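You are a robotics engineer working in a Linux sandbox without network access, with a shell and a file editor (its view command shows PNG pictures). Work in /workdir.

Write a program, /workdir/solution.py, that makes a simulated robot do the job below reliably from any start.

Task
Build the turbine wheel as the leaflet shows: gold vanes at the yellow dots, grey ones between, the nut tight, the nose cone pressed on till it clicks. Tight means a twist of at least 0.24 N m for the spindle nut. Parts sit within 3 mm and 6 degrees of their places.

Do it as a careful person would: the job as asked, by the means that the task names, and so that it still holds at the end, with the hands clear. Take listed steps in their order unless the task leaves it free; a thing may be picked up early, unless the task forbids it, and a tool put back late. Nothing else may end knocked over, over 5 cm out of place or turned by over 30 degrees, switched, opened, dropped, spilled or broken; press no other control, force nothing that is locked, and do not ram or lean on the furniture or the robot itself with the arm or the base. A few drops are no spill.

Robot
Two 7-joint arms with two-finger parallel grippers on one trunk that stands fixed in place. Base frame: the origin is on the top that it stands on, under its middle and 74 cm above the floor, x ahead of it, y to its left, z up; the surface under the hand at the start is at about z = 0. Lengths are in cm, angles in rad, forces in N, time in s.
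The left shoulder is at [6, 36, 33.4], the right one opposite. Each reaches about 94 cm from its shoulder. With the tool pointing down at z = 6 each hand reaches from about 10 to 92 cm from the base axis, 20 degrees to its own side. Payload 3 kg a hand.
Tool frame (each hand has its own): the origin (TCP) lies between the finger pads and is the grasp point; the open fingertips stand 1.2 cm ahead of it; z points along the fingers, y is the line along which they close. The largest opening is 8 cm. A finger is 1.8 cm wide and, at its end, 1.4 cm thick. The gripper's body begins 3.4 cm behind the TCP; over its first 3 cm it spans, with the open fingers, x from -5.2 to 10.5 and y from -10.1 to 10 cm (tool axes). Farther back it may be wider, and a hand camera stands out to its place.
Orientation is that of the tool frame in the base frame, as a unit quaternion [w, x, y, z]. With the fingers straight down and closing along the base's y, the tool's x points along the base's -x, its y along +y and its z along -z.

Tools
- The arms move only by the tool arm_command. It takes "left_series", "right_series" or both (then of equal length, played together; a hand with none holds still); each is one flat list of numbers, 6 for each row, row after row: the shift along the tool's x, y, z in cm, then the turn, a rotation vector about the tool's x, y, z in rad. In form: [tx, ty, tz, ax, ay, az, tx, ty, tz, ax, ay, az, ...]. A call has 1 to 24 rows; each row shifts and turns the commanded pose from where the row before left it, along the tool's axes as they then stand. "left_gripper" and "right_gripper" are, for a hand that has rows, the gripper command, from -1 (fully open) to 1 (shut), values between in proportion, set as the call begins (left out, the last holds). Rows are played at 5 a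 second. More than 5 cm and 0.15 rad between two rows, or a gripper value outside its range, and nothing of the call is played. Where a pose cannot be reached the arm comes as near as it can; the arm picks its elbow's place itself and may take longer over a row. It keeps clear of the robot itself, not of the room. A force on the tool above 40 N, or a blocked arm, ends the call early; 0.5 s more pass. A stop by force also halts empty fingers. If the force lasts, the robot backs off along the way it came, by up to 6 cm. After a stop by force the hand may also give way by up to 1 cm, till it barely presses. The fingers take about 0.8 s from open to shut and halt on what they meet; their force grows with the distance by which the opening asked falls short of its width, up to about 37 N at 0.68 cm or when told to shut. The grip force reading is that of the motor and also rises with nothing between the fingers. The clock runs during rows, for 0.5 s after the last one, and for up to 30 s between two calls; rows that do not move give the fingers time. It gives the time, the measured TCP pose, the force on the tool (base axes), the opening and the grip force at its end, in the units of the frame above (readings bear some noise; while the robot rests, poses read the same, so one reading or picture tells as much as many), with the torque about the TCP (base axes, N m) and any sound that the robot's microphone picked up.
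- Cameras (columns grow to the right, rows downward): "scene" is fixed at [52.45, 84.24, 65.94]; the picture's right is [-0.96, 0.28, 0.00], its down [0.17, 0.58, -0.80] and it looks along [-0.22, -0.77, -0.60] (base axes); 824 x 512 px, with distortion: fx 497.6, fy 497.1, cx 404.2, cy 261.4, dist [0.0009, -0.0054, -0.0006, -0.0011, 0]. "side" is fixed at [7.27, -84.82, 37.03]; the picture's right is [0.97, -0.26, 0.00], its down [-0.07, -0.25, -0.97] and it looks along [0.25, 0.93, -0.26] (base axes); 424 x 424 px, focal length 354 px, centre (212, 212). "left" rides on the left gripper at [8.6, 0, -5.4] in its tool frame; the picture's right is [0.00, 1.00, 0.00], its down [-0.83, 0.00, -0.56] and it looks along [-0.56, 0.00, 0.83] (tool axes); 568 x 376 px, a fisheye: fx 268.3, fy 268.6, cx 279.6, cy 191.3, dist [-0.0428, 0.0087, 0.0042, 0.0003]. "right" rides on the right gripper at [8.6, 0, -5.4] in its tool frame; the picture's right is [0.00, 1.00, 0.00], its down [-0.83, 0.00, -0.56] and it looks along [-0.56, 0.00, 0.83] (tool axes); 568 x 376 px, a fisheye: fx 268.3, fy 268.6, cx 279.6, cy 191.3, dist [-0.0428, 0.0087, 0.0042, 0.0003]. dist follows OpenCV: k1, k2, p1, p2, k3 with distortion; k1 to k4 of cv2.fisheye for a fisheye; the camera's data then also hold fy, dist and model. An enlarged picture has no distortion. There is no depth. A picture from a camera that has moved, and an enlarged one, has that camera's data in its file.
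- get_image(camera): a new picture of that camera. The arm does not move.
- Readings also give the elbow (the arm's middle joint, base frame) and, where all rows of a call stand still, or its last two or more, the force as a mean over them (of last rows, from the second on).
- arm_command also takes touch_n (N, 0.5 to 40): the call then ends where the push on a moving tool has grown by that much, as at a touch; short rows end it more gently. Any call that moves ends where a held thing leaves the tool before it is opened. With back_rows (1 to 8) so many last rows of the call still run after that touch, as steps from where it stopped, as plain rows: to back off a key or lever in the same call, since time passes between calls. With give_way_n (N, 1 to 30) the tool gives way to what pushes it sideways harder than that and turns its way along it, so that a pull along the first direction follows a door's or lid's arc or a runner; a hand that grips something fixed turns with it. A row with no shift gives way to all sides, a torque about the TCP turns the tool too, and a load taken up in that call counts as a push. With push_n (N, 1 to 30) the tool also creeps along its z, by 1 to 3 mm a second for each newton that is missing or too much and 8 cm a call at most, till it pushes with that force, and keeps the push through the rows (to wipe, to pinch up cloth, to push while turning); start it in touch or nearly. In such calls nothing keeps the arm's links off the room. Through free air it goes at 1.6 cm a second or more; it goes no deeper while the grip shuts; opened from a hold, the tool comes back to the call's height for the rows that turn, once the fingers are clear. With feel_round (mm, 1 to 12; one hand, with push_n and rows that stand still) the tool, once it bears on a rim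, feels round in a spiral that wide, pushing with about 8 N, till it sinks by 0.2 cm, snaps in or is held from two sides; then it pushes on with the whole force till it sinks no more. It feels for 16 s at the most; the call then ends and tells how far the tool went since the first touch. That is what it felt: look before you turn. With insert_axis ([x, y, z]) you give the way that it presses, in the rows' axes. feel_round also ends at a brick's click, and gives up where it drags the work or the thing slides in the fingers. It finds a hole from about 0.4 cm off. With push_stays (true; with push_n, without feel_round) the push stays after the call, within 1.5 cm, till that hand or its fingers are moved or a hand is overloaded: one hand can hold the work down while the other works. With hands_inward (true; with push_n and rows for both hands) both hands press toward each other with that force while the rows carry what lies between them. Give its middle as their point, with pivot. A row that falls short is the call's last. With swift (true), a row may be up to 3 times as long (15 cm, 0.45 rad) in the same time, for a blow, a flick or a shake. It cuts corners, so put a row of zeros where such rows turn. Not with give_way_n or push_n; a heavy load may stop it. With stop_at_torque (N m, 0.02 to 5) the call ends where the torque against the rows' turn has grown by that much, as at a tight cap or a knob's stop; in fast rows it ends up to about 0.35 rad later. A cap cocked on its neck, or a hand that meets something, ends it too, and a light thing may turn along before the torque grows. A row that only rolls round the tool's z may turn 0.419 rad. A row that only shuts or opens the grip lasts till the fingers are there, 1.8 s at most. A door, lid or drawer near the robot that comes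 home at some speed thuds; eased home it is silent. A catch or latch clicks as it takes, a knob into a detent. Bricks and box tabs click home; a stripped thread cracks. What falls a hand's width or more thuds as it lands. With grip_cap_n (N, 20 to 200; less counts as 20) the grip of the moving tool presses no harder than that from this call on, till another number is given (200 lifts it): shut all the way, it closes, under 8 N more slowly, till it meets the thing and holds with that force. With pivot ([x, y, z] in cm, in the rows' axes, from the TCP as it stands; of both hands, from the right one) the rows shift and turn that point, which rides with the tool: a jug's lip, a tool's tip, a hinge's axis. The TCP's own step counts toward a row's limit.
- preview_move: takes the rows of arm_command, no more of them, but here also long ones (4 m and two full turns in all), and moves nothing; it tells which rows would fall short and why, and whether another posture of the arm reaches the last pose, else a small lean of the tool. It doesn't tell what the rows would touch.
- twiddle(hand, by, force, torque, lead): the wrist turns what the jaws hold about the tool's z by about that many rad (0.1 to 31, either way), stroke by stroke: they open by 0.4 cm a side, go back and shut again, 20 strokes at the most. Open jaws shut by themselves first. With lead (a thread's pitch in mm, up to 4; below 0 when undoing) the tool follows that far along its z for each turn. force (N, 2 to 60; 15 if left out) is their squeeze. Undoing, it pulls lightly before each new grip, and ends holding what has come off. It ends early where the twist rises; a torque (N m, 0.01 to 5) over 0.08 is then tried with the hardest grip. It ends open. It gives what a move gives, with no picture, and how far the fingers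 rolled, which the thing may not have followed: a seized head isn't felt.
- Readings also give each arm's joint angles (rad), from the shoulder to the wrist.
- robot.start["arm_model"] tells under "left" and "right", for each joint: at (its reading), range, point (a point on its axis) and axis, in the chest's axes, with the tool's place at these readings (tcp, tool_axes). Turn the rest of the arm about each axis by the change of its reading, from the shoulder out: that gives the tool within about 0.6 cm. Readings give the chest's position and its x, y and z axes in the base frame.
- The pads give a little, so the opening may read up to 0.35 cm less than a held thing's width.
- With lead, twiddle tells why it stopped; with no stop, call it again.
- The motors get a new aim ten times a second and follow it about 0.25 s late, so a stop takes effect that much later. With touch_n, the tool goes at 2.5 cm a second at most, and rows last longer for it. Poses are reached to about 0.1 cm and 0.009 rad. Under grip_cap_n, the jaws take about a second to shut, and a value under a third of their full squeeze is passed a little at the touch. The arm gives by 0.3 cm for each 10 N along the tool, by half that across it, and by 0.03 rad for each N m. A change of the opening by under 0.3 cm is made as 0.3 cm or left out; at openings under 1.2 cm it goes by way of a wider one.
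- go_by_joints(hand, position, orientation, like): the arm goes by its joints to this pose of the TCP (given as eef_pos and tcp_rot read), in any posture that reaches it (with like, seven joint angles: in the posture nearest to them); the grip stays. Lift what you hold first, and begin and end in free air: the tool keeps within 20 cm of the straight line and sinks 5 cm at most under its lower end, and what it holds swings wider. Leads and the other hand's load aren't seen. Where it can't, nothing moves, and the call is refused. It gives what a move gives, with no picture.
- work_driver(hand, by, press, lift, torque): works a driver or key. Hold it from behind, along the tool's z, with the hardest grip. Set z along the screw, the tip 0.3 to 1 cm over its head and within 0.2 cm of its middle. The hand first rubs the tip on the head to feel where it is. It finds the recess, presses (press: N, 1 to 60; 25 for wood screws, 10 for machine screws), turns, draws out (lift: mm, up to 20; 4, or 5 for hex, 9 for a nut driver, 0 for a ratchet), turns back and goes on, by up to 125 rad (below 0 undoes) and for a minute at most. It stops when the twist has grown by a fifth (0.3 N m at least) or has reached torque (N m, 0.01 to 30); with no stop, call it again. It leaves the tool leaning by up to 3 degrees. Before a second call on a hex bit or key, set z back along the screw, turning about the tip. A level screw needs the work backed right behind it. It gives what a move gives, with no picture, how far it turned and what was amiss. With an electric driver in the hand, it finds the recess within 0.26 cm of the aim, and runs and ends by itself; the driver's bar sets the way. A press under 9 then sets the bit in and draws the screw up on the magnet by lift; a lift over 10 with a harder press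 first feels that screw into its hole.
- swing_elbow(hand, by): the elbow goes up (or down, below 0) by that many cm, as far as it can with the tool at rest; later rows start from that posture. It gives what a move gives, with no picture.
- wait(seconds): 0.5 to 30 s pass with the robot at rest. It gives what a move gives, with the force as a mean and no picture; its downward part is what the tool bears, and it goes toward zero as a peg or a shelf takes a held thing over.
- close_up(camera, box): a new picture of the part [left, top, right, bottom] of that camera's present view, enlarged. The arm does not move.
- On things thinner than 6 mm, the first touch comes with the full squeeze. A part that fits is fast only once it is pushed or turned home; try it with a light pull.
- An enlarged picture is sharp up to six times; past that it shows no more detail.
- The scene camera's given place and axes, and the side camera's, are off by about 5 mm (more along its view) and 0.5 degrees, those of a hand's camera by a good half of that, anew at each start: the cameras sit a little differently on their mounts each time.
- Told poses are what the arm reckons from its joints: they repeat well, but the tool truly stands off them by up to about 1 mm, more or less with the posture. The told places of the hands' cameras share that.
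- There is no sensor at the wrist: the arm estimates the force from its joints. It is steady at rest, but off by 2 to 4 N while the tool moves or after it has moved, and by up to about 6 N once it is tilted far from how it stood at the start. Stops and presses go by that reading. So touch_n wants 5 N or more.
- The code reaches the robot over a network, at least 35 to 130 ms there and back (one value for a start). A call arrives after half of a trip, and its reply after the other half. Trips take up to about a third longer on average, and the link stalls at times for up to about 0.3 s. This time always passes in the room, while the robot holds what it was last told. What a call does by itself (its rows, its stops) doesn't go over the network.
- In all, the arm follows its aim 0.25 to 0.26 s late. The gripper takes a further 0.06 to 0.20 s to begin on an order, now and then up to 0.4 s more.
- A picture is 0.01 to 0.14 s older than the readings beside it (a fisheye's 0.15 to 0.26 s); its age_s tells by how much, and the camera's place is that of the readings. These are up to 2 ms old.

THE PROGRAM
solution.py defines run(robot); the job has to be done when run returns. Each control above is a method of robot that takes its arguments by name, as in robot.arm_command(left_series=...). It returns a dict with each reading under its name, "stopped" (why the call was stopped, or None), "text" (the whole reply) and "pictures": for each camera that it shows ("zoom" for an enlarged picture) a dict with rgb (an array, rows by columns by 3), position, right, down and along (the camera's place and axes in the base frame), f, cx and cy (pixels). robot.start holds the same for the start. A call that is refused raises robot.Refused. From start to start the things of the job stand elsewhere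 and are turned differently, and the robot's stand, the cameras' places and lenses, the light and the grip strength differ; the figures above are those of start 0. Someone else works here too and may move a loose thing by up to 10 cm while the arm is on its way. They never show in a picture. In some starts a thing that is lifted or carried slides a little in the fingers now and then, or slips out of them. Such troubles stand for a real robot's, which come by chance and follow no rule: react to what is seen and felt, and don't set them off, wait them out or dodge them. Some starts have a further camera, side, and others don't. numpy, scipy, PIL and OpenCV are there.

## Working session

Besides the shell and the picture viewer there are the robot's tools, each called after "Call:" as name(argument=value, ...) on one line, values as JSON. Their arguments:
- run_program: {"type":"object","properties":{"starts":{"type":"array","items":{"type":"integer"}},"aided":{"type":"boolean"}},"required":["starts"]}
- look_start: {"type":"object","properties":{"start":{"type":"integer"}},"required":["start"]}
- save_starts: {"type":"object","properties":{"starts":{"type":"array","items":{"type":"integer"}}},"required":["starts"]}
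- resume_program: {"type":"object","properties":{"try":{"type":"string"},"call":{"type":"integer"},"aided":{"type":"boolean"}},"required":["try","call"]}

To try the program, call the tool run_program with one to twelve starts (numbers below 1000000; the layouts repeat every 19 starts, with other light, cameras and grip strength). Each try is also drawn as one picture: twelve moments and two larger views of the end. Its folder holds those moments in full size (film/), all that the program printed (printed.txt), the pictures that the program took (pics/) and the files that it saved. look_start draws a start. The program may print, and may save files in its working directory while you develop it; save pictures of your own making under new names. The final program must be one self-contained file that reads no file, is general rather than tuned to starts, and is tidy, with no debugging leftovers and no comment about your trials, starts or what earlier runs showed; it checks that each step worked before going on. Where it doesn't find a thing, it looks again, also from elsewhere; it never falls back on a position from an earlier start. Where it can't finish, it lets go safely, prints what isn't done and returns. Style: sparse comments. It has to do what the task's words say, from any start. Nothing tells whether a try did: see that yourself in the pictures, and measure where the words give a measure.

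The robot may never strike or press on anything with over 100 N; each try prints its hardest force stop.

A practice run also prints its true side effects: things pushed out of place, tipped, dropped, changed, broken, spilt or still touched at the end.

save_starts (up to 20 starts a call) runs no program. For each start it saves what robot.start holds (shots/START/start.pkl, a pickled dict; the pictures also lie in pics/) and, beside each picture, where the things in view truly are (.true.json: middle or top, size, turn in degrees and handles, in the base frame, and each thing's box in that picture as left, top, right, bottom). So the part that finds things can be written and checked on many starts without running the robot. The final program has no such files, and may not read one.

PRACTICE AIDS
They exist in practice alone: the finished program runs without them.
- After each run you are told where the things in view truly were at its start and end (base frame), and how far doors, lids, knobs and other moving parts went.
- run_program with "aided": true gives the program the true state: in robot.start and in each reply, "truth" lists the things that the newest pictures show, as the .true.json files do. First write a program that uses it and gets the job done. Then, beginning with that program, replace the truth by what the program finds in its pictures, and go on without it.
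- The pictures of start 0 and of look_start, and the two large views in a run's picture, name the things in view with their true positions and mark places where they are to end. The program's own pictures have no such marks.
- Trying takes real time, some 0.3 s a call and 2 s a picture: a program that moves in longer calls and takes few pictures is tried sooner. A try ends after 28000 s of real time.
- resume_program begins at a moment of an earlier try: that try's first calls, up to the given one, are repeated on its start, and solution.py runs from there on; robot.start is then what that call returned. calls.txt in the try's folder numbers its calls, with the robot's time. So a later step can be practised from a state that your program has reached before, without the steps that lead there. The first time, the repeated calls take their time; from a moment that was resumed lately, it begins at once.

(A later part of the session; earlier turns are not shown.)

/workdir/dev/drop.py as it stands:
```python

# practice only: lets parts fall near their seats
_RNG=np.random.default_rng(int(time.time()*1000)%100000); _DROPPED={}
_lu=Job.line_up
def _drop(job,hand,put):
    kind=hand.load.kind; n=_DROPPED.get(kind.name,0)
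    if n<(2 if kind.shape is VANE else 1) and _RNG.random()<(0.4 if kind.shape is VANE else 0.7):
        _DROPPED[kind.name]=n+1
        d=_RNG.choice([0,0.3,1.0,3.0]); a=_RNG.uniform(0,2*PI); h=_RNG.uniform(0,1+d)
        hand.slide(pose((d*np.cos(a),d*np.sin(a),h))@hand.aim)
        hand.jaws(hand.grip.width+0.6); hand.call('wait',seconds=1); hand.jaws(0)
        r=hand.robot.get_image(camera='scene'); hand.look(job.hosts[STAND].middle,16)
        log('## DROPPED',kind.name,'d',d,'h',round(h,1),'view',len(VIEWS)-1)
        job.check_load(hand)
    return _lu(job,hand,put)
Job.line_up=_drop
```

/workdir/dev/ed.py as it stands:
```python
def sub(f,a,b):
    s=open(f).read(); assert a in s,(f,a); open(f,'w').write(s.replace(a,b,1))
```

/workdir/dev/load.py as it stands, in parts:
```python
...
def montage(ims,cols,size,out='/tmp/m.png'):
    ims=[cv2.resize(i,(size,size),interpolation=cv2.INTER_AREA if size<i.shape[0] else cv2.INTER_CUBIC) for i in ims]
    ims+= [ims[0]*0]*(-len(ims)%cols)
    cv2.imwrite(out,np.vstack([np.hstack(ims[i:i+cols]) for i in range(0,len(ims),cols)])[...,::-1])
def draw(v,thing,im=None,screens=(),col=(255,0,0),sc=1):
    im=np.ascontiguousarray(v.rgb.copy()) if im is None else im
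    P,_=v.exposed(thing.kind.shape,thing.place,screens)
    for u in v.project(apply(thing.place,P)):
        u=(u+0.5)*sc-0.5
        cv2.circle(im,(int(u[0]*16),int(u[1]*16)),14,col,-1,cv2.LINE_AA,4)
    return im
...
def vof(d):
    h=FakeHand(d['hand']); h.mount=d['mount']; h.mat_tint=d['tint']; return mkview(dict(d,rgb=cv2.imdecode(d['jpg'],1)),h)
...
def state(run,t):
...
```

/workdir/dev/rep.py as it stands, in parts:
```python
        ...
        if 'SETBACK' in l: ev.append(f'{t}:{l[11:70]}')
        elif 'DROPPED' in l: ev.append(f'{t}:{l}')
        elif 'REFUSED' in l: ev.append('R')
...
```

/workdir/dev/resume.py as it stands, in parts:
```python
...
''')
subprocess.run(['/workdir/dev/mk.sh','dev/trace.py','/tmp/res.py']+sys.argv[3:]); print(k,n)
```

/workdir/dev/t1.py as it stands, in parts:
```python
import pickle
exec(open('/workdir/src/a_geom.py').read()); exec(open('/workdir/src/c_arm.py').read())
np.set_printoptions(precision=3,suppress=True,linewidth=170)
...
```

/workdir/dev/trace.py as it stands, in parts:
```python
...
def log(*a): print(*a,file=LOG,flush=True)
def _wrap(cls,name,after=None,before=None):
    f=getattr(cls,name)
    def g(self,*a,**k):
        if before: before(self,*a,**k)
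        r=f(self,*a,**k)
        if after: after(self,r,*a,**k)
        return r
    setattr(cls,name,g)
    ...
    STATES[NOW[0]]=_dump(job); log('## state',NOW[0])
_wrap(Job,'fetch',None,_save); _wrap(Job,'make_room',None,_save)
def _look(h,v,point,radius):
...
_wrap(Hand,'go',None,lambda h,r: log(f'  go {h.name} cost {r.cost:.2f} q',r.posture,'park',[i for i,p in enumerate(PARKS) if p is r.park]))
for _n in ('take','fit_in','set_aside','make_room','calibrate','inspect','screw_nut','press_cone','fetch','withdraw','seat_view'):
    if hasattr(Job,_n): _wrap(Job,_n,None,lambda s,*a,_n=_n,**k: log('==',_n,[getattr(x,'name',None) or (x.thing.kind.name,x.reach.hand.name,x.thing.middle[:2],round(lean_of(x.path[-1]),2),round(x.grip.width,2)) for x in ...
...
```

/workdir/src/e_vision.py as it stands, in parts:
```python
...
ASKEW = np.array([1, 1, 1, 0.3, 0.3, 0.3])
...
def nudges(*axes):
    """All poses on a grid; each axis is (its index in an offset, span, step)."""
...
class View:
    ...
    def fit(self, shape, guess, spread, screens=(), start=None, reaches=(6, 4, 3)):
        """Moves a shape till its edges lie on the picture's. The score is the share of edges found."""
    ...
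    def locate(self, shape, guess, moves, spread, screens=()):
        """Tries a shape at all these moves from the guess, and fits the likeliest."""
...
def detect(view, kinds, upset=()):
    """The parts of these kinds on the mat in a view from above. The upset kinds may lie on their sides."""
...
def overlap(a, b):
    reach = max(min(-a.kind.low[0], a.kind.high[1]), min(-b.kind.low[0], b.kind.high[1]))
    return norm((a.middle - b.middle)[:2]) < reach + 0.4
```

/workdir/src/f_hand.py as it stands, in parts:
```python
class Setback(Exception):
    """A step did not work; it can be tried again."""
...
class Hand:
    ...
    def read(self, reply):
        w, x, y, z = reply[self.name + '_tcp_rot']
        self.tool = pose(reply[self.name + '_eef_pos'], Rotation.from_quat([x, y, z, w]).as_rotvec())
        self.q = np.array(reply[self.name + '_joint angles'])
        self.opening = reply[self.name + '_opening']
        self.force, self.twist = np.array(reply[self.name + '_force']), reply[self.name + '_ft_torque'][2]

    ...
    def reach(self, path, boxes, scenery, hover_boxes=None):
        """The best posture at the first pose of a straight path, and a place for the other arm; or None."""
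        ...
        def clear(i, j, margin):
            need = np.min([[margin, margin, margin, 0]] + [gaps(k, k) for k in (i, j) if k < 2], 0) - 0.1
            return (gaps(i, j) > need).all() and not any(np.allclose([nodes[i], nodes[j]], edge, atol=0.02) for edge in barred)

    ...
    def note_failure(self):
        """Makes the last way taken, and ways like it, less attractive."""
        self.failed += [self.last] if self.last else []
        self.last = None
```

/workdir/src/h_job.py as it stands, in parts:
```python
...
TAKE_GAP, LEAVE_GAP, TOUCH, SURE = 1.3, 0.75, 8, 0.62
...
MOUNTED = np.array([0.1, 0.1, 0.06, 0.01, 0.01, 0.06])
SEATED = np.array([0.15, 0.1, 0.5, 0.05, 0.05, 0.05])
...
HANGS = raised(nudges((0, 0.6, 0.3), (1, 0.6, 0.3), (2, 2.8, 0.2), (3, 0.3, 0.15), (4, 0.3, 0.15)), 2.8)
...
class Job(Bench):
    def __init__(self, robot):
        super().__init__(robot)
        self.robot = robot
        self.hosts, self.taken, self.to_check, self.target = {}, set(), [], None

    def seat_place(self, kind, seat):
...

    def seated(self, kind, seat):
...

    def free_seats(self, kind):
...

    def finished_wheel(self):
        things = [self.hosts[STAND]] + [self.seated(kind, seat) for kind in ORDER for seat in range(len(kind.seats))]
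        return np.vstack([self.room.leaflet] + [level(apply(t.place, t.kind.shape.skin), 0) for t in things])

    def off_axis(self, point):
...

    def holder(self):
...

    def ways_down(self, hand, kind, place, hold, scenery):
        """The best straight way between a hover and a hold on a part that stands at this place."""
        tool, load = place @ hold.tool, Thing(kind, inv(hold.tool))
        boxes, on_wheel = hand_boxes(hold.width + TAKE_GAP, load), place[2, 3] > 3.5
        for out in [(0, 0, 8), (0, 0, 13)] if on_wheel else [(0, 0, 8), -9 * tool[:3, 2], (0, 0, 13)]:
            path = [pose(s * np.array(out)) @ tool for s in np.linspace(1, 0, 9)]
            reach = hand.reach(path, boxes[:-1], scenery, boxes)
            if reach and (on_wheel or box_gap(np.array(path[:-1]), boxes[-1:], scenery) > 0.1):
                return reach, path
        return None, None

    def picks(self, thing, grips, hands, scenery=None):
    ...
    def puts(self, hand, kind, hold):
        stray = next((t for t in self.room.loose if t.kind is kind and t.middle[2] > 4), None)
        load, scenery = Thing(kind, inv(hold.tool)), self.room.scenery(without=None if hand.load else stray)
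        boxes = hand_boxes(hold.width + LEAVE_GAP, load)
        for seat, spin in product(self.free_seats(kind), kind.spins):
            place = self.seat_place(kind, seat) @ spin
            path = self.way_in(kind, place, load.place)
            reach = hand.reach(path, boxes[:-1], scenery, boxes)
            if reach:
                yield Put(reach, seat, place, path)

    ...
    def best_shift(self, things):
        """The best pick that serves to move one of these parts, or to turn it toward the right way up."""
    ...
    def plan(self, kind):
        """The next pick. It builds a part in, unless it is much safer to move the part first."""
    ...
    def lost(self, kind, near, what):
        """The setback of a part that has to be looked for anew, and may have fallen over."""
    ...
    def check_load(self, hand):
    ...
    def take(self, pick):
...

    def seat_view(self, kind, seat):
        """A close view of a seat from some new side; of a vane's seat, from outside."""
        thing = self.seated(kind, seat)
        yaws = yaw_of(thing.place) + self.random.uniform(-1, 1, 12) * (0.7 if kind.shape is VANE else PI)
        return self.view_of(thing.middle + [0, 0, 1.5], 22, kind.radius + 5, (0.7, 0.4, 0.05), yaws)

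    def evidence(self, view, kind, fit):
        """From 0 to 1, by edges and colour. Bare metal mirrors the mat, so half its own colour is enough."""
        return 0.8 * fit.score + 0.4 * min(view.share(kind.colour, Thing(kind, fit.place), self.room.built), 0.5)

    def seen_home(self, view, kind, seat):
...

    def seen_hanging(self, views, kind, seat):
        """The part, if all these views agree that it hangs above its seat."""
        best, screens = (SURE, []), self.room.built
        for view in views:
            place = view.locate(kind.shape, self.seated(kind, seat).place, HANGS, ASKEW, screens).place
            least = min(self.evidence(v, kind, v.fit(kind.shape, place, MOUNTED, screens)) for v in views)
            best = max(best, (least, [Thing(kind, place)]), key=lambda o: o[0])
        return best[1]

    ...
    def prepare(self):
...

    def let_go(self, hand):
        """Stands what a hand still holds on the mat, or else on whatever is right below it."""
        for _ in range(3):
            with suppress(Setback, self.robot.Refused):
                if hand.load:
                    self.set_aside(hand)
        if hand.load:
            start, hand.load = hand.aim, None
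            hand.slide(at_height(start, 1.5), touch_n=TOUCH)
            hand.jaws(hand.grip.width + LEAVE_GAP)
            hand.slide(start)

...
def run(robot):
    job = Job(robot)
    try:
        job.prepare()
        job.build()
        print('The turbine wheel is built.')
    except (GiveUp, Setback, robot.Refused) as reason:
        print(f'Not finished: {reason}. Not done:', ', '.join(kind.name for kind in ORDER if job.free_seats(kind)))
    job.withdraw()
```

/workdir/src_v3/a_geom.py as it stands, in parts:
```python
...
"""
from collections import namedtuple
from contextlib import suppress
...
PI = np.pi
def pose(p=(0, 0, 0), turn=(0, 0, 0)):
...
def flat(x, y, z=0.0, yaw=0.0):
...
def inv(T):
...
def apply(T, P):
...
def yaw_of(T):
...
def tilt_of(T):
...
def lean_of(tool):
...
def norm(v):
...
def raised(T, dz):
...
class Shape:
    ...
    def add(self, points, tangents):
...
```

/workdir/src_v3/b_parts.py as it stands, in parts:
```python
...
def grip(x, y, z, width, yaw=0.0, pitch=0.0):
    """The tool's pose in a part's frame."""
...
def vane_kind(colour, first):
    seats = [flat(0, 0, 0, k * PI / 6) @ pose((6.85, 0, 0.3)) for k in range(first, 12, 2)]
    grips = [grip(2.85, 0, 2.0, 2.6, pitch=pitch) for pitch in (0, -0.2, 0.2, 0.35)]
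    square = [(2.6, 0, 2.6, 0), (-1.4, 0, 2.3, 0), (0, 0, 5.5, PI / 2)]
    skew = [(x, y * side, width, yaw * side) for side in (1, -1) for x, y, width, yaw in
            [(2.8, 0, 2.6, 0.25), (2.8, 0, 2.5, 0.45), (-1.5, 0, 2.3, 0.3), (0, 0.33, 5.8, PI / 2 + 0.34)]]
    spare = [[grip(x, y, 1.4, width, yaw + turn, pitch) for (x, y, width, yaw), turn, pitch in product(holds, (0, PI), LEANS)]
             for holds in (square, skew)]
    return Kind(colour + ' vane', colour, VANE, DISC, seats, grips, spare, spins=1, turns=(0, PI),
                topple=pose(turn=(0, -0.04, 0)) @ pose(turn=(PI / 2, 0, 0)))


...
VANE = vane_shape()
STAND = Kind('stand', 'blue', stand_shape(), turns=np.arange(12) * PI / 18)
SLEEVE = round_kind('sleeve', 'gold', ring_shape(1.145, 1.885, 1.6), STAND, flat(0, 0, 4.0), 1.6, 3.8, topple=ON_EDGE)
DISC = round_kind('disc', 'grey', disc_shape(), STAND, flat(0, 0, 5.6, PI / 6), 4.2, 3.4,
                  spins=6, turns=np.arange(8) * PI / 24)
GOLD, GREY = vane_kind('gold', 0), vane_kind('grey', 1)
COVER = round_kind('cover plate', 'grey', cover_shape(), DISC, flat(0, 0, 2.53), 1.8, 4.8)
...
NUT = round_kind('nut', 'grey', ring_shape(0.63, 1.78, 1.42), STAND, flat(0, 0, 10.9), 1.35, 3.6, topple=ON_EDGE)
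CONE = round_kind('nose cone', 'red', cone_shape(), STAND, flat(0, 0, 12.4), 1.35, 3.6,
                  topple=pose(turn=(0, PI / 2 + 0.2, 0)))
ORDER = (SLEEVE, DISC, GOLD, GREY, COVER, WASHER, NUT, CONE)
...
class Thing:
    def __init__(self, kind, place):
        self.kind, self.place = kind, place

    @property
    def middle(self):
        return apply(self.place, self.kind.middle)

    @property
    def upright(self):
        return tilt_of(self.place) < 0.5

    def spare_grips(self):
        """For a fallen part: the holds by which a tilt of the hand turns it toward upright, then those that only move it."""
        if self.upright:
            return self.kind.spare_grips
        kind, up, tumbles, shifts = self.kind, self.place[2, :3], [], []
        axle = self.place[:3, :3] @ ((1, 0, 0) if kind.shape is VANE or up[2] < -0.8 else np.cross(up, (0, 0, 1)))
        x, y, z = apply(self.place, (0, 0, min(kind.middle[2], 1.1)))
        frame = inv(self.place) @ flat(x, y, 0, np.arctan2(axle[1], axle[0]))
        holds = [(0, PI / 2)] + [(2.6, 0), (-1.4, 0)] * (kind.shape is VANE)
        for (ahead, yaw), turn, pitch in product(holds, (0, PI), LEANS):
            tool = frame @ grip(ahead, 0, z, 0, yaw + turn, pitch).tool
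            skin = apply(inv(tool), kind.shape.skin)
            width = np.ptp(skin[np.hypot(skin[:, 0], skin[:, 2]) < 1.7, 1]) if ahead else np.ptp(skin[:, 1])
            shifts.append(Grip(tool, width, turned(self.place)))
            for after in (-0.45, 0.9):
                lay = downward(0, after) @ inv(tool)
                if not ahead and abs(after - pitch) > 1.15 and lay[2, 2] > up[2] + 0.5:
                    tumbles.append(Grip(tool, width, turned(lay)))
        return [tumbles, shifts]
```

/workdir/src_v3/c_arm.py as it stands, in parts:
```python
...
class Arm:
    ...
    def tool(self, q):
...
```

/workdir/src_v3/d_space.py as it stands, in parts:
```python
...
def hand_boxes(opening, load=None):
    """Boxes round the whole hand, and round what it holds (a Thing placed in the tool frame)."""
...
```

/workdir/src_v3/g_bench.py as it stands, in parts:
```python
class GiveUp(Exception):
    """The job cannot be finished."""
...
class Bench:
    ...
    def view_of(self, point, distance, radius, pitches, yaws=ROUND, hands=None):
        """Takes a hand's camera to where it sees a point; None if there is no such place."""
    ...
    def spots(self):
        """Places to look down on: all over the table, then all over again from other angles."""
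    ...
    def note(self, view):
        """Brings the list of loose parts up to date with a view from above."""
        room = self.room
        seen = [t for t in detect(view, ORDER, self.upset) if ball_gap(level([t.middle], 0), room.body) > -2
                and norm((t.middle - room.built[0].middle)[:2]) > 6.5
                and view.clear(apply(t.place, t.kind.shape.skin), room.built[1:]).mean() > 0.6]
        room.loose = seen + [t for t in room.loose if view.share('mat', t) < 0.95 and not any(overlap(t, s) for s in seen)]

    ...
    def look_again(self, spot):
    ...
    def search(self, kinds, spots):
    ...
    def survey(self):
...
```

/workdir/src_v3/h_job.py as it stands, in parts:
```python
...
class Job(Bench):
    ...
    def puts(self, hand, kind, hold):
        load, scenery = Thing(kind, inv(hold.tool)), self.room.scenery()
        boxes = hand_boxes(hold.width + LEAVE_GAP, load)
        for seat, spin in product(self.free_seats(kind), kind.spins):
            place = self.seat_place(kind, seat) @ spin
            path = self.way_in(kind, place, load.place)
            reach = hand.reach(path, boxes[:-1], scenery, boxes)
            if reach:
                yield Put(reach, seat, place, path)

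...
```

View /workdir/runs/037_start25/film.png

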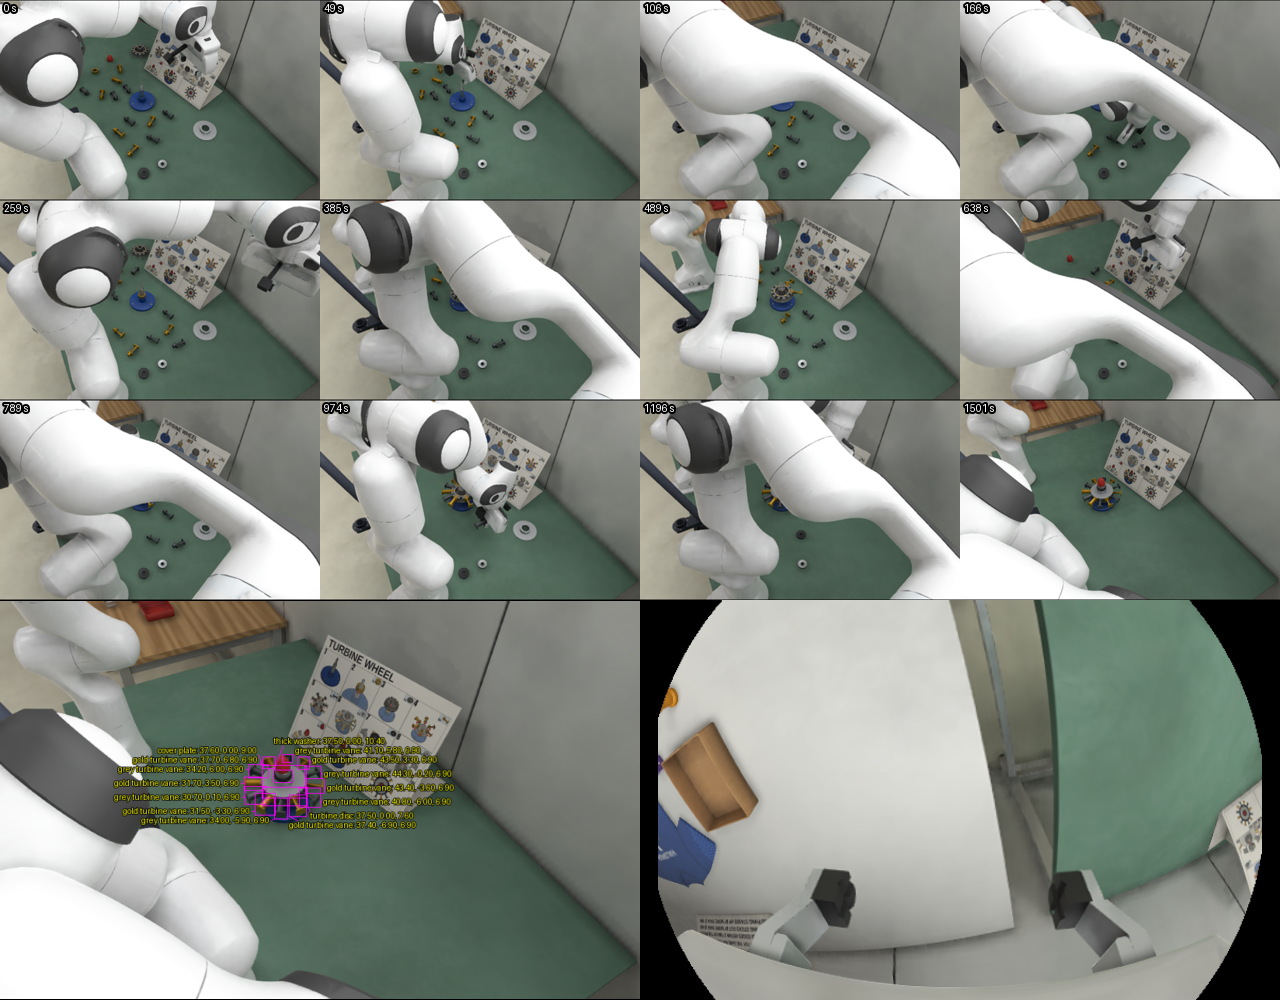

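```bash
cd /workdir; cat > /tmp/e.py <<'E'
exec(open('/workdir/dev/ed.py').read())
H='src/h_job.py'
sub(H,'''        stray = next((t for t in self.room.loose if t.kind is kind and t.middle[2] > 4), None)
        load, scenery = Thing(kind, inv(hold.tool)), self.room.scenery(without=None if hand.load else stray)
''','''        load, scenery = Thing(kind, inv(hold.tool)), self.room.scenery()
''')
sub(H,"self.hosts, self.taken, self.to_check, self.target = {}, set(), [], None","self.hosts, self.taken, self.to_check, self.target = {}, {}, [], None")
s=open(H).read()
a=s.index('    def seen_hanging(self'); b=s.index('    def let_go(')
s=s[:a]+'''    def seen_astray(self, views, kind, seat):
        """The part, if these views agree that it hangs above its seat or lies below it."""
        home, screens, best = self.seated(kind, seat).place, self.room.built, (SURE, [])
        guesses = [(home, HANGS)]
        if kind.shape is VANE:
            below = apply(home, (1.5, 0, 0))[:2]
            lies = [flat(*below, 0, yaw) @ rest for yaw in np.arange(24) * PI / 12 for rest in kind.rests]
            guesses += [(lie, inv(lie) @ STRAYS @ lie) for lie in lies]
        for view, (guess, moves) in product(views, guesses):
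            place = view.locate(kind.shape, guess, moves, ASKEW, screens).place
            least = min(self.evidence(v, kind, v.fit(kind.shape, place, MOUNTED, screens)) for v in views)
            best = max(best, (least, [Thing(kind, place)]), key=lambda o: o[0])
        return best[1]

    def inspect(self, view, fast):
        """Looks for the part that was on its way to the target seat. fast: it needs no more turning or pressing."""
        (kind, seat), self.target, views = self.target, None, []
        for _ in range(2):
            view = view or self.seat_view(kind, seat)
            if view and (fast or kind is NUT) and self.seen_home(view, kind, seat):
                self.hosts[kind] = self.seated(kind, seat)
                self.room.built.append(self.hosts[kind])
                if not fast:
                    raise GiveUp('the nut does not come tight')
                self.taken[kind, seat] = self.hosts[kind]
                return
            view, views = None, views + [view] * bool(view)
        self.room.loose += self.seen_astray(views, kind, seat)
        raise self.lost(kind, self.seated(kind, seat).middle, 'is not in its seat')

    def unseat(self, thing):
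        """Counts the nearest seated vane above a part as loose again, so that it is taken out. False if there is none."""
        above = {key: norm((t.middle - thing.middle)[:2]) for key, t in self.taken.items() if t.kind.shape is VANE}
        key = min(above, key=above.get, default=None)
        if not key or above[key] > 8 or thing.middle[2] > 4 or not self.free_seats(COVER):
            return False
        self.room.built.remove(self.taken[key])
        self.room.loose.append(self.taken.pop(key))
        return True

    def make_room(self):
        """Takes up a part that is astray on the wheel, or that the wheel would put out of reach. False if there is none."""
        wheel = self.finished_wheel()
        for thing in sorted(self.room.loose, key=lambda t: t.middle[2] < 4):
            near = thing.kind not in (SLEEVE, DISC) and self.off_axis(thing.middle) < 24
            if thing.middle[2] > 4 or near and not (thing.upright and any(self.picks(thing, thing.kind.grips, self.hands, wheel))):
                shift = self.best_shift([thing])
                if shift:
                    self.take(shift)
                if shift or self.unseat(thing):
                    return True
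        return False

    def fetch(self, kind):
        if not any(t.kind is kind for t in self.room.loose):
            self.upset.add(kind)
            self.search([kind], self.spots())
        if not any(t.kind is kind for t in self.room.loose):
            raise Setback(f'a {kind.name} is nowhere to be seen')
        self.take(self.plan(kind))

    def next_step(self, fumbles):
        """Disposes of the held part, or looks into what is in doubt, or takes the next part up."""
        hand = self.holder()
        if hand:
            self.check_load(hand)
            buildable = any(hand.grip is hold for hold in hand.load.kind.grips)
            (self.fit_in if buildable and fumbles < 2 else self.set_aside)(hand)
        elif self.target:
            self.inspect(None, self.target[0] not in (NUT, CONE))
        elif self.to_check:
            self.look_again(self.to_check.pop())
        elif not self.make_room():
            self.fetch(self.unfinished()[0])

    def build(self):
        self.survey()
        self.hosts[STAND] = self.room.built[0]
        self.hosts[DISC] = self.seated(DISC, 0)
        setbacks, fumbles = Counter(), 0
        for _ in range(300):
            if not self.unfinished():
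                return
            try:
                self.next_step(fumbles)
                fumbles = 0
            except (Setback, self.robot.Refused) as setback:
                setbacks[len(self.taken)] += 1
                if setbacks[len(self.taken)] > 15:
                    raise GiveUp(setback)
                print(f'Trying again: {setback}.')
                fumbles += 1
                for hand in self.hands:
                    hand.note_failure()
        raise GiveUp('no headway')

'''+s[b:]
open(H,'w').write(s)
sub(H,'''        job.prepare()
''','')
sub(H,"for kind in ORDER if job.free_seats(kind)))","for kind in job.unfinished()))")
sub(H,'''    def finished_wheel(self):''','''    def unfinished(self):
        return [kind for kind in ORDER if self.free_seats(kind)]

    def finished_wheel(self):''')
sub(H,"HANGS =","STRAYS = nudges((0, 4.5, 0.18), (1, 4.5, 0.18), (2, 0.25, 0.25))[1::3] @ pose((0, 0, 0.2))\nHANGS =")
sub(H,"STRAYS = nudges((0, 4.5, 0.18), (1, 4.5, 0.18), (2, 0.25, 0.25))[1::3] @ pose((0, 0, 0.2))","STRAYS = raised(nudges((0, 4.5, 0.18), (1, 4.5, 0.18)), 0.2)")
sub('src/a_geom.py','from collections import namedtuple','from collections import Counter, namedtuple')
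sub('src/e_vision.py','return norm((a.middle - b.middle)[:2]) < reach + 0.4','return norm(a.middle - b.middle) < reach + 0.4')
sub('src/g_bench.py','''        seen = [t for t in detect(view, ORDER, self.upset) if''','''        kinds = [kind for kind in ORDER if sum(t.kind is kind for t in room.built) < len(kind.seats)]
        seen = [t for t in detect(view, kinds, self.upset) if''')
sub('src/b_parts.py',"holds = [(0, PI / 2)] + [(2.6, 0), (-1.4, 0)] * (kind.shape is VANE)","holds = [(0, PI / 2)] + [(2.8, 0), (-1.4, 0), (-2.5, 0)] * (kind.shape is VANE)")
sub('src/b_parts.py',"""             for holds in (square, skew)]
""","""             for holds in (square, skew + [(-2.9, 0, 1.3, 0)])]
    spare[1] += [grip(3.1, 0, 2.5, 2.6, pitch=pitch) for pitch in (0, -0.2, 0.2)]
""")
E
python3 /tmp/e.py; cat > /tmp/a.py <<'E'
exec(open('/workdir/dev/load.py').read())
ims=[]
for run in ['037_start25','037_start36','037_start37']:
    D=pickle.load(open(f'/workdir/runs/{run}/views.pkl','rb'))
    S=sorted(pickle.load(open(f'/workdir/runs/{run}/states.pkl','rb'))); t=0
    for l in open(f'/workdir/runs/{run}/trace.txt'):
        m=re.match(r'\s+t=(\d+)',l)
        if m: t=int(m[1])
        if 'DROPPED' in l and 'vane' in l:
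            i=int(l.split()[-1]); job=state(run,max(s for s in S if s<t)); kind=GOLD if 'gold' in l else GREY
            f=[f for f in D[i+1]['fits'] if f[0]=='locate'][0]
            seat=min(range(6),key=lambda s:norm(job.seat_place(kind,s)[:3,3]-f[2][:3,3]))
            views=[vof(D[i+1]),vof(D[i+2])]; t0=time.time()
            SURE=0.3
            r=job.seen_astray(views,kind,seat)
            for th in r:
                print(run,i,th.middle,round(tilt_of(th.place),2),[round(job.evidence(v,kind,v.fit(kind.shape,th.place,MOUNTED,job.room.built)),2) for v in views],round(time.time()-t0))
            for v in views: ims.append(draw(v,r[0],screens=job.room.built) if r else v.rgb)
montage(ims,6,270)
E
python3 /tmp/a.py
```

```text
037_start25 41 [40.155  5.011  0.994] 1.68 [np.float64(0.82), np.float64(0.88)] 14
037_start25 47 [ 33.426 -11.028   0.928] 0.0 [np.float64(0.88), np.float64(0.85)] 15
037_start25 91 [37.067 -8.336  0.839] 1.69 [np.float64(0.54), np.float64(0.54)] 15
037_start36 36 [37.548  6.856  6.468] 0.1 [np.float64(0.87), np.float64(0.86)] 14
037_start36 57 [43.295  5.849  1.174] 0.23 [np.float64(0.82), np.float64(0.84)] 15
037_start36 63 [41.444  8.955  1.241] 1.59 [np.float64(0.86), np.float64(0.86)] 16
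037_start37 33 [44.474  0.988  0.905] 1.56 [np.float64(0.8), np.float64(0.8)] 13
```

View /tmp/m.png

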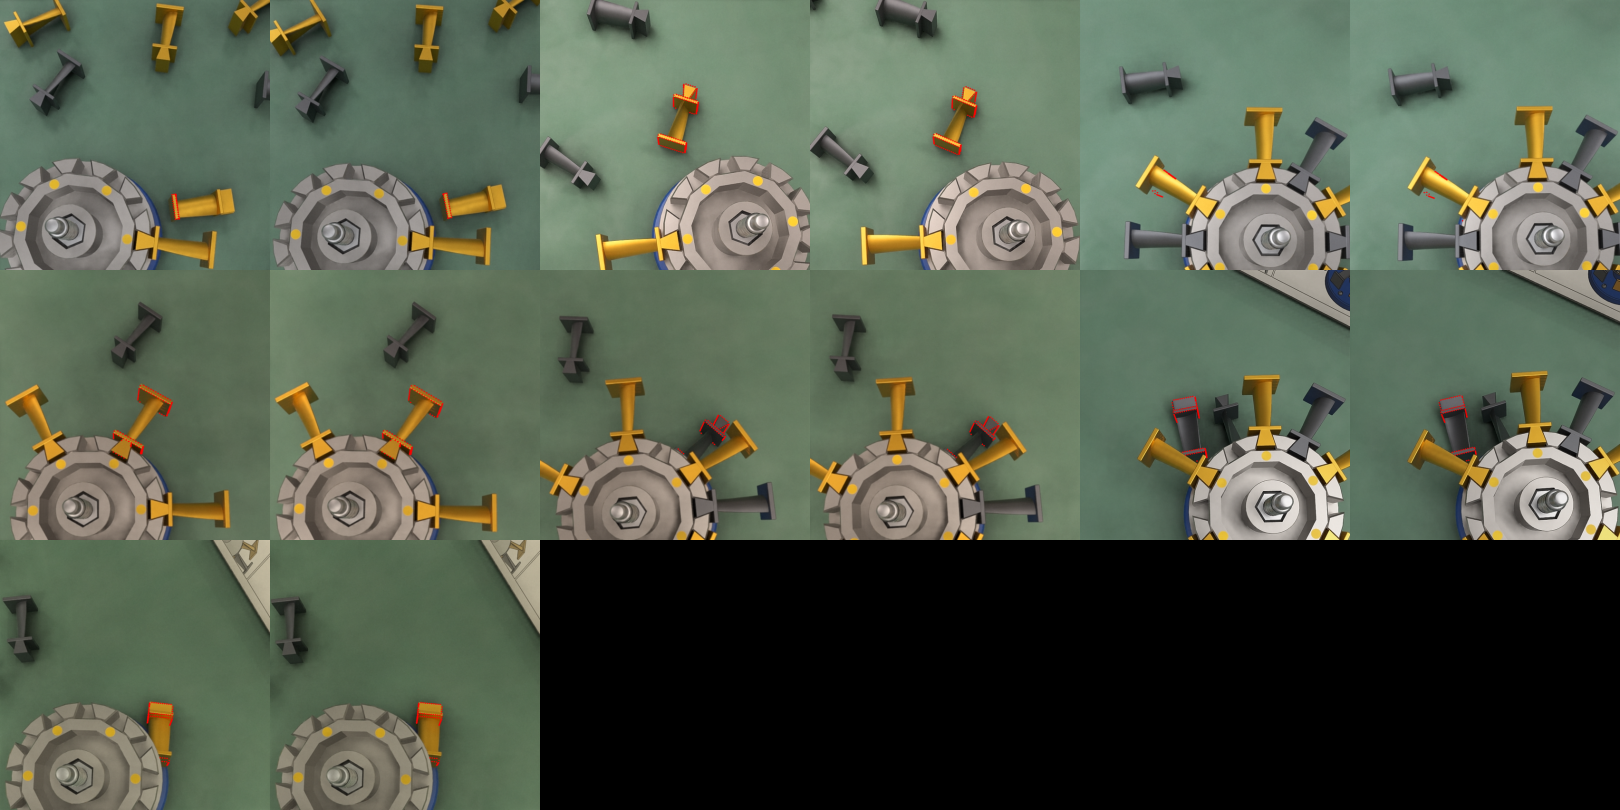

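```bash
cd /workdir; cat > /tmp/e.py <<'E'
exec(open('/workdir/dev/ed.py').read())
H='src/h_job.py'
s=open(H).read()
a=s.index('    def seat_view(self'); b=s.index('    def evidence(')
s=s[:a]+'''    def seat_view(self, kind, seat, side):
        """A close, slanting view of a seat and of the table below it."""
        thing = self.seated(kind, seat)
        yaws = yaw_of(thing.place) + side * np.linspace(0.3, 0.9 if kind.shape is VANE else 2.5, 6)
        return self.view_of(thing.middle - [0, 0, 2 * (kind.shape is VANE)], 25, 11, (-0.3, 0, 0.4), yaws)

'''+s[b:]
open(H,'w').write(s)
sub(H,'''        for _ in range(2):
            view = view or self.seat_view(kind, seat)
''','''        for side in (0, 1, -1):
            view = self.seat_view(kind, seat, side) if side else view
''')
sub(H,"            view, views = None, views + [view] * bool(view)\n","            views += [view] if view and side else []\n")
sub(H,'''            least = min(self.evidence(v, kind, v.fit(kind.shape, place, MOUNTED, screens)) for v in views)
            best = max(best, (least, [Thing(kind, place)]), key=lambda o: o[0])
''','''            fits = [v.fit(kind.shape, place, SEATED, screens) for v in views]
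            shown = max(v.clear(apply(place, kind.shape.skin), screens).mean() for v in views)
            merit = min(self.evidence(v, kind, fit) for v, fit in zip(views, fits)) - 0.4 * max(0.7 - shown, 0)
            best = max(best, (merit, [Thing(kind, fits[-1].place)]), key=lambda o: o[0])
''')
sub('dev/drop.py',"n<(2 if kind.shape is VANE else 1) and _RNG.random()<(0.4 if kind.shape is VANE else 0.7)","kind not in (SLEEVE,DISC) and n<(2 if kind.shape is VANE else 1) and _RNG.random()<(0.35 if kind.shape is VANE else 0.5)")
sub('dev/drop.py',"d=_RNG.choice([0,0.3,1.0,3.0])","d=_RNG.choice([0.3,1.0,3.0] if kind.shape is VANE else [0,0.2,0.5])")
sub('dev/drop.py',"r=hand.robot.get_image(camera='scene'); ","")
sub('dev/trace.py',"_wrap(Job,'fetch',None,_save); ","")
sub('dev/trace.py',"'seat_view')","'seat_view','unseat')")
E
python3 /tmp/e.py; cat >> dev/trace.py <<'E'
_sa=Job.seen_astray
def _sa2(job,*a):
    DEPTH[0]+=1; r=_sa(job,*a); DEPTH[0]-=1; log('## ASTRAY',[(t.middle,round(tilt_of(t.place),2),round(yaw_of(t.place),2)) for t in r]); return r
Job.seen_astray=_sa2
E
sed -i "s/elif 'DROPPED' in l/elif 'DROPPED' in l or 'ASTRAY' in l/" dev/rep.py; cat > /tmp/a.py <<'E'
exec(open('/workdir/dev/load.py').read())
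job=state('037_start36',900)
job.taken={k:job.seated(*k) for k in job.taken}
job.room.built=[job.hosts[STAND]]+list(job.taken.values())
st=[t for t in job.room.loose if job.off_axis(t.middle)<12][0]
for i in range(5):
    t0=time.time(); s=job.best_shift([st]); print('stuck',s and (s.reach.hand.name,round(s.reach.cost,2),lean_of(s.path[-1]),s.grip.width),time.time()-t0)
    if s or not job.unseat(st): break
    v=job.room.loose[-1]; s=job.best_shift([v]); print(' out',v.middle,s and (s.reach.hand.name,round(s.reach.cost,2),lean_of(s.path[-1]),s.grip.tool[:3,3]))
    job.room.loose.remove(v)
for k in list(job.taken):
    if k[0].shape is VANE:
        v=job.taken[k]; job.room.built.remove(v); s=job.best_shift([v]); job.room.built.append(v); print(k[1],s and (round(s.reach.cost,2),s.grip.tool[:3,3]))
E
python3 /tmp/a.py; cat dev/plansim.py | head -60
```

```text
stuck None 5.312204360961914
 out [40.965  5.976  6.868] ('right', np.float64(1.19), np.float64(0.10999999999999899), array([3.1, 0. , 2.5]))
stuck ('left', np.float64(0.56), np.float64(0.5000000000000022), np.float64(2.1404133563579153)) 4.699854135513306
3 (np.float64(0.41), array([3.1, 0. , 2.5]))
4 (np.float64(0.38), array([3.1, 0. , 2.5]))
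0 (np.float64(0.71), array([2.6  , 0.   , 1.597]))
3 (np.float64(0.38), array([2.8, 0. , 1.4]))
2 (np.float64(0.43), array([2.8, 0. , 1.4]))
5 (np.float64(0.52), array([2.8, 0. , 1.4]))
1 (np.float64(0.6), array([3.1, 0. , 2.5]))
4 (np.float64(0.37), array([3.1, 0. , 2.5]))
1 (np.float64(0.58), array([3.1, 0. , 2.5]))
exec(open('/workdir/dev/load.py').read())
import io,zlib
class Rob:
    class Refused(Exception): pass
    def __init__(s,n): s.start=pickle.load(open(f'/workdir/shots/{n}/start.pkl','rb'))
NAMES={'brass sleeve':SLEEVE,'turbine disc':DISC,'gold turbine vane':GOLD,'grey turbine vane':GREY,'cover plate':COVER,'thick washer':WASHER}
def hop(h,q): h.q=q; h.tool=h.aim=h.arm.tool(q)
Hand.hop=hop
class Sim(Job):
    out=''; n=0
    def look_again(s,spot): pass
    def take(s,pick):
        h=pick.reach.hand; h.opening=pick.grip.width+TAKE_GAP; h.go(pick.reach)
        h.load,h.grip=Thing(pick.thing.kind,inv(pick.grip.tool)),pick.grip; h.opening=pick.grip.width; s.room.loose.remove(pick.thing)
        b=any(pick.grip is g for g in pick.thing.kind.grips)
        s.n+=not b
        if pick.reach.cost>2.8: s.out+=f' [{"take" if b else "SHIFT"} {pick.thing.kind.name} {pick.thing.middle[:2].round(0)} {h.name[0]} lean {lean_of(pick.path[-1]):.2f} c{pick.reach.cost:.1f}]'
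    def set_aside(s,h):
        thing,reach,path=s.way_aside(h); h.go(reach); h.load=None; s.room.loose.append(thing)
    def fit_in(s,h):
        kind,put=h.load.kind,s.choose_put(h); h.go(put.reach); h.load=None
        if put.reach.cost>2.8 or lean_of(h.grip.tool)>0.3: s.out+=f' [put {kind.name} {h.name[0]} lean {lean_of(h.grip.tool):.1f} c{put.reach.cost:.1f}]'
        t=s.seated(kind,put.seat); s.room.built.append(t); s.taken.add((kind,put.seat))
def setup(n,yaw):
    job=Sim(Rob(n)); st=L[n]['stand']
    job.room.built.append(Thing(STAND,flat(*st,0,yaw)))
    job.room.loose=[Thing(NAMES[t['name']],flat(*t['centre'][:2],0,np.radians(t['yaw']))) for t in L[n]['things'] if t['name'] in NAMES]
    far=max(t.middle[0] for t in job.room.loose)
    job.room.set_leaflet(flat(max(far+7,st[0]+16),st[1],0,0)); job.mat[(job.cells[...,0]>5)&(job.cells[...,0]<far+6)&(abs(job.cells[...,1])<68)]=1
    job.hosts[STAND]=job.room.built[0]; job.hosts[DISC]=job.seated(DISC,0)
    for k in ORDER:
        for i in range(sum(t.kind is k for t in job.room.loose),len(k.seats)):
            job.room.loose.append(Thing(k,flat(*job.spare_spots(k,job.room.scenery())[10])))
    return job
if __name__=='__main__':
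  for n in map(int,sys.argv[1:]):
    t0=time.process_time(); yaw=np.random.default_rng(n).uniform(0,1); job=setup(n,yaw)
    try: job.build(); job.withdraw(); r='ok'
    except GiveUp as e: r='GIVEUP '+str(e)
    print(n,L[n]['stand'],r,round(time.process_time()-t0),'s',job.n,'shifts',job.out,[(t.kind.name,t.middle[:2].round(1).tolist()) for t in job.room.loose if r!='ok' and job.free_seats(t.kind) and t.kind is next(k for k in ORDER if job.free_seats(k))],flush=True)
```

```bash
cd /workdir; cat > /tmp/e.py <<'E'
exec(open('/workdir/dev/ed.py').read())
H='src/h_job.py'
s=open(H).read()
a=s.index('    def make_room(self'); b=s.index('    def fetch(')
s=s[:a]+'''    def make_room(self):
        """Takes up a part that is astray on the wheel, or that the wheel would put out of reach. False if there is none."""
        wheel = self.finished_wheel()
        near = [t for t in self.room.loose if t.kind not in (SLEEVE, DISC) and self.off_axis(t.middle) < 24 and not t.aloft]
        cramped = [t for t in near if not (t.upright and any(self.picks(t, t.kind.grips, self.hands, wheel)))]
        for thing in [t for t in self.room.loose if t.aloft] + cramped:
            shift = self.best_shift([thing])
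            if shift:
                self.take(shift)
                return True
        return any(map(self.unseat, cramped))

'''+s[b:]
open(H,'w').write(s)
sub(H,"or thing.middle[2] > 4 or not self.free_seats(COVER)","or not self.free_seats(COVER)")
sub(H,"hand_boxes(hold.width + TAKE_GAP, load), place[2, 3] > 3.5","hand_boxes(hold.width + TAKE_GAP, load), Thing(kind, place).aloft")
sub('src/b_parts.py','''    def spare_grips(self):''','''    @property
    def aloft(self):
        return self.middle[2] > 4

    def spare_grips(self):''')
sub('dev/plansim.py',"s.taken.add((kind,put.seat))","s.taken[kind,put.seat]=t")
sub('dev/plansim.py',"    def look_again(s,spot): pass\n","    def look_again(s,spot): pass\n    def survey(s): pass\n")
E
python3 /tmp/e.py; (python3 dev/plansim.py 7 13 14 > /tmp/p1.txt 2>&1 & python3 dev/plansim.py 11 15 17 > /tmp/p2.txt 2>&1; wait); cut -c1-300 /tmp/p1.txt /tmp/p2.txt;  dev/mk.sh dev/trace.py dev/drop.py
```

```text
7 [27.25  0.  ] ok 31 s 9 shifts  []
13 [32.  5.] ok 31 s 8 shifts  []
14 [37.25 -9.5 ] ok 29 s 7 shifts  [SHIFT washer [ 14. -46.] r lean 0.90 c3.1] []
11 [32.   25.25] ok 30 s 11 shifts  [put disc l lean 0.0 c3.4] [put grey vane l lean 0.0 c4.5] []
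15 [35.25 23.5 ] ok 35 s 8 shifts  [SHIFT gold vane [19. 35.] r lean 0.50 c2.9] [put gold vane l lean 0.0 c3.2] [take grey vane [27. 39.] l lean 0.20 c3.2] [SHIFT grey vane [12. 46.] l lean 0.90 c3.0] []
17 [37.5  -0.75] ok 25 s 6 shifts  []
```

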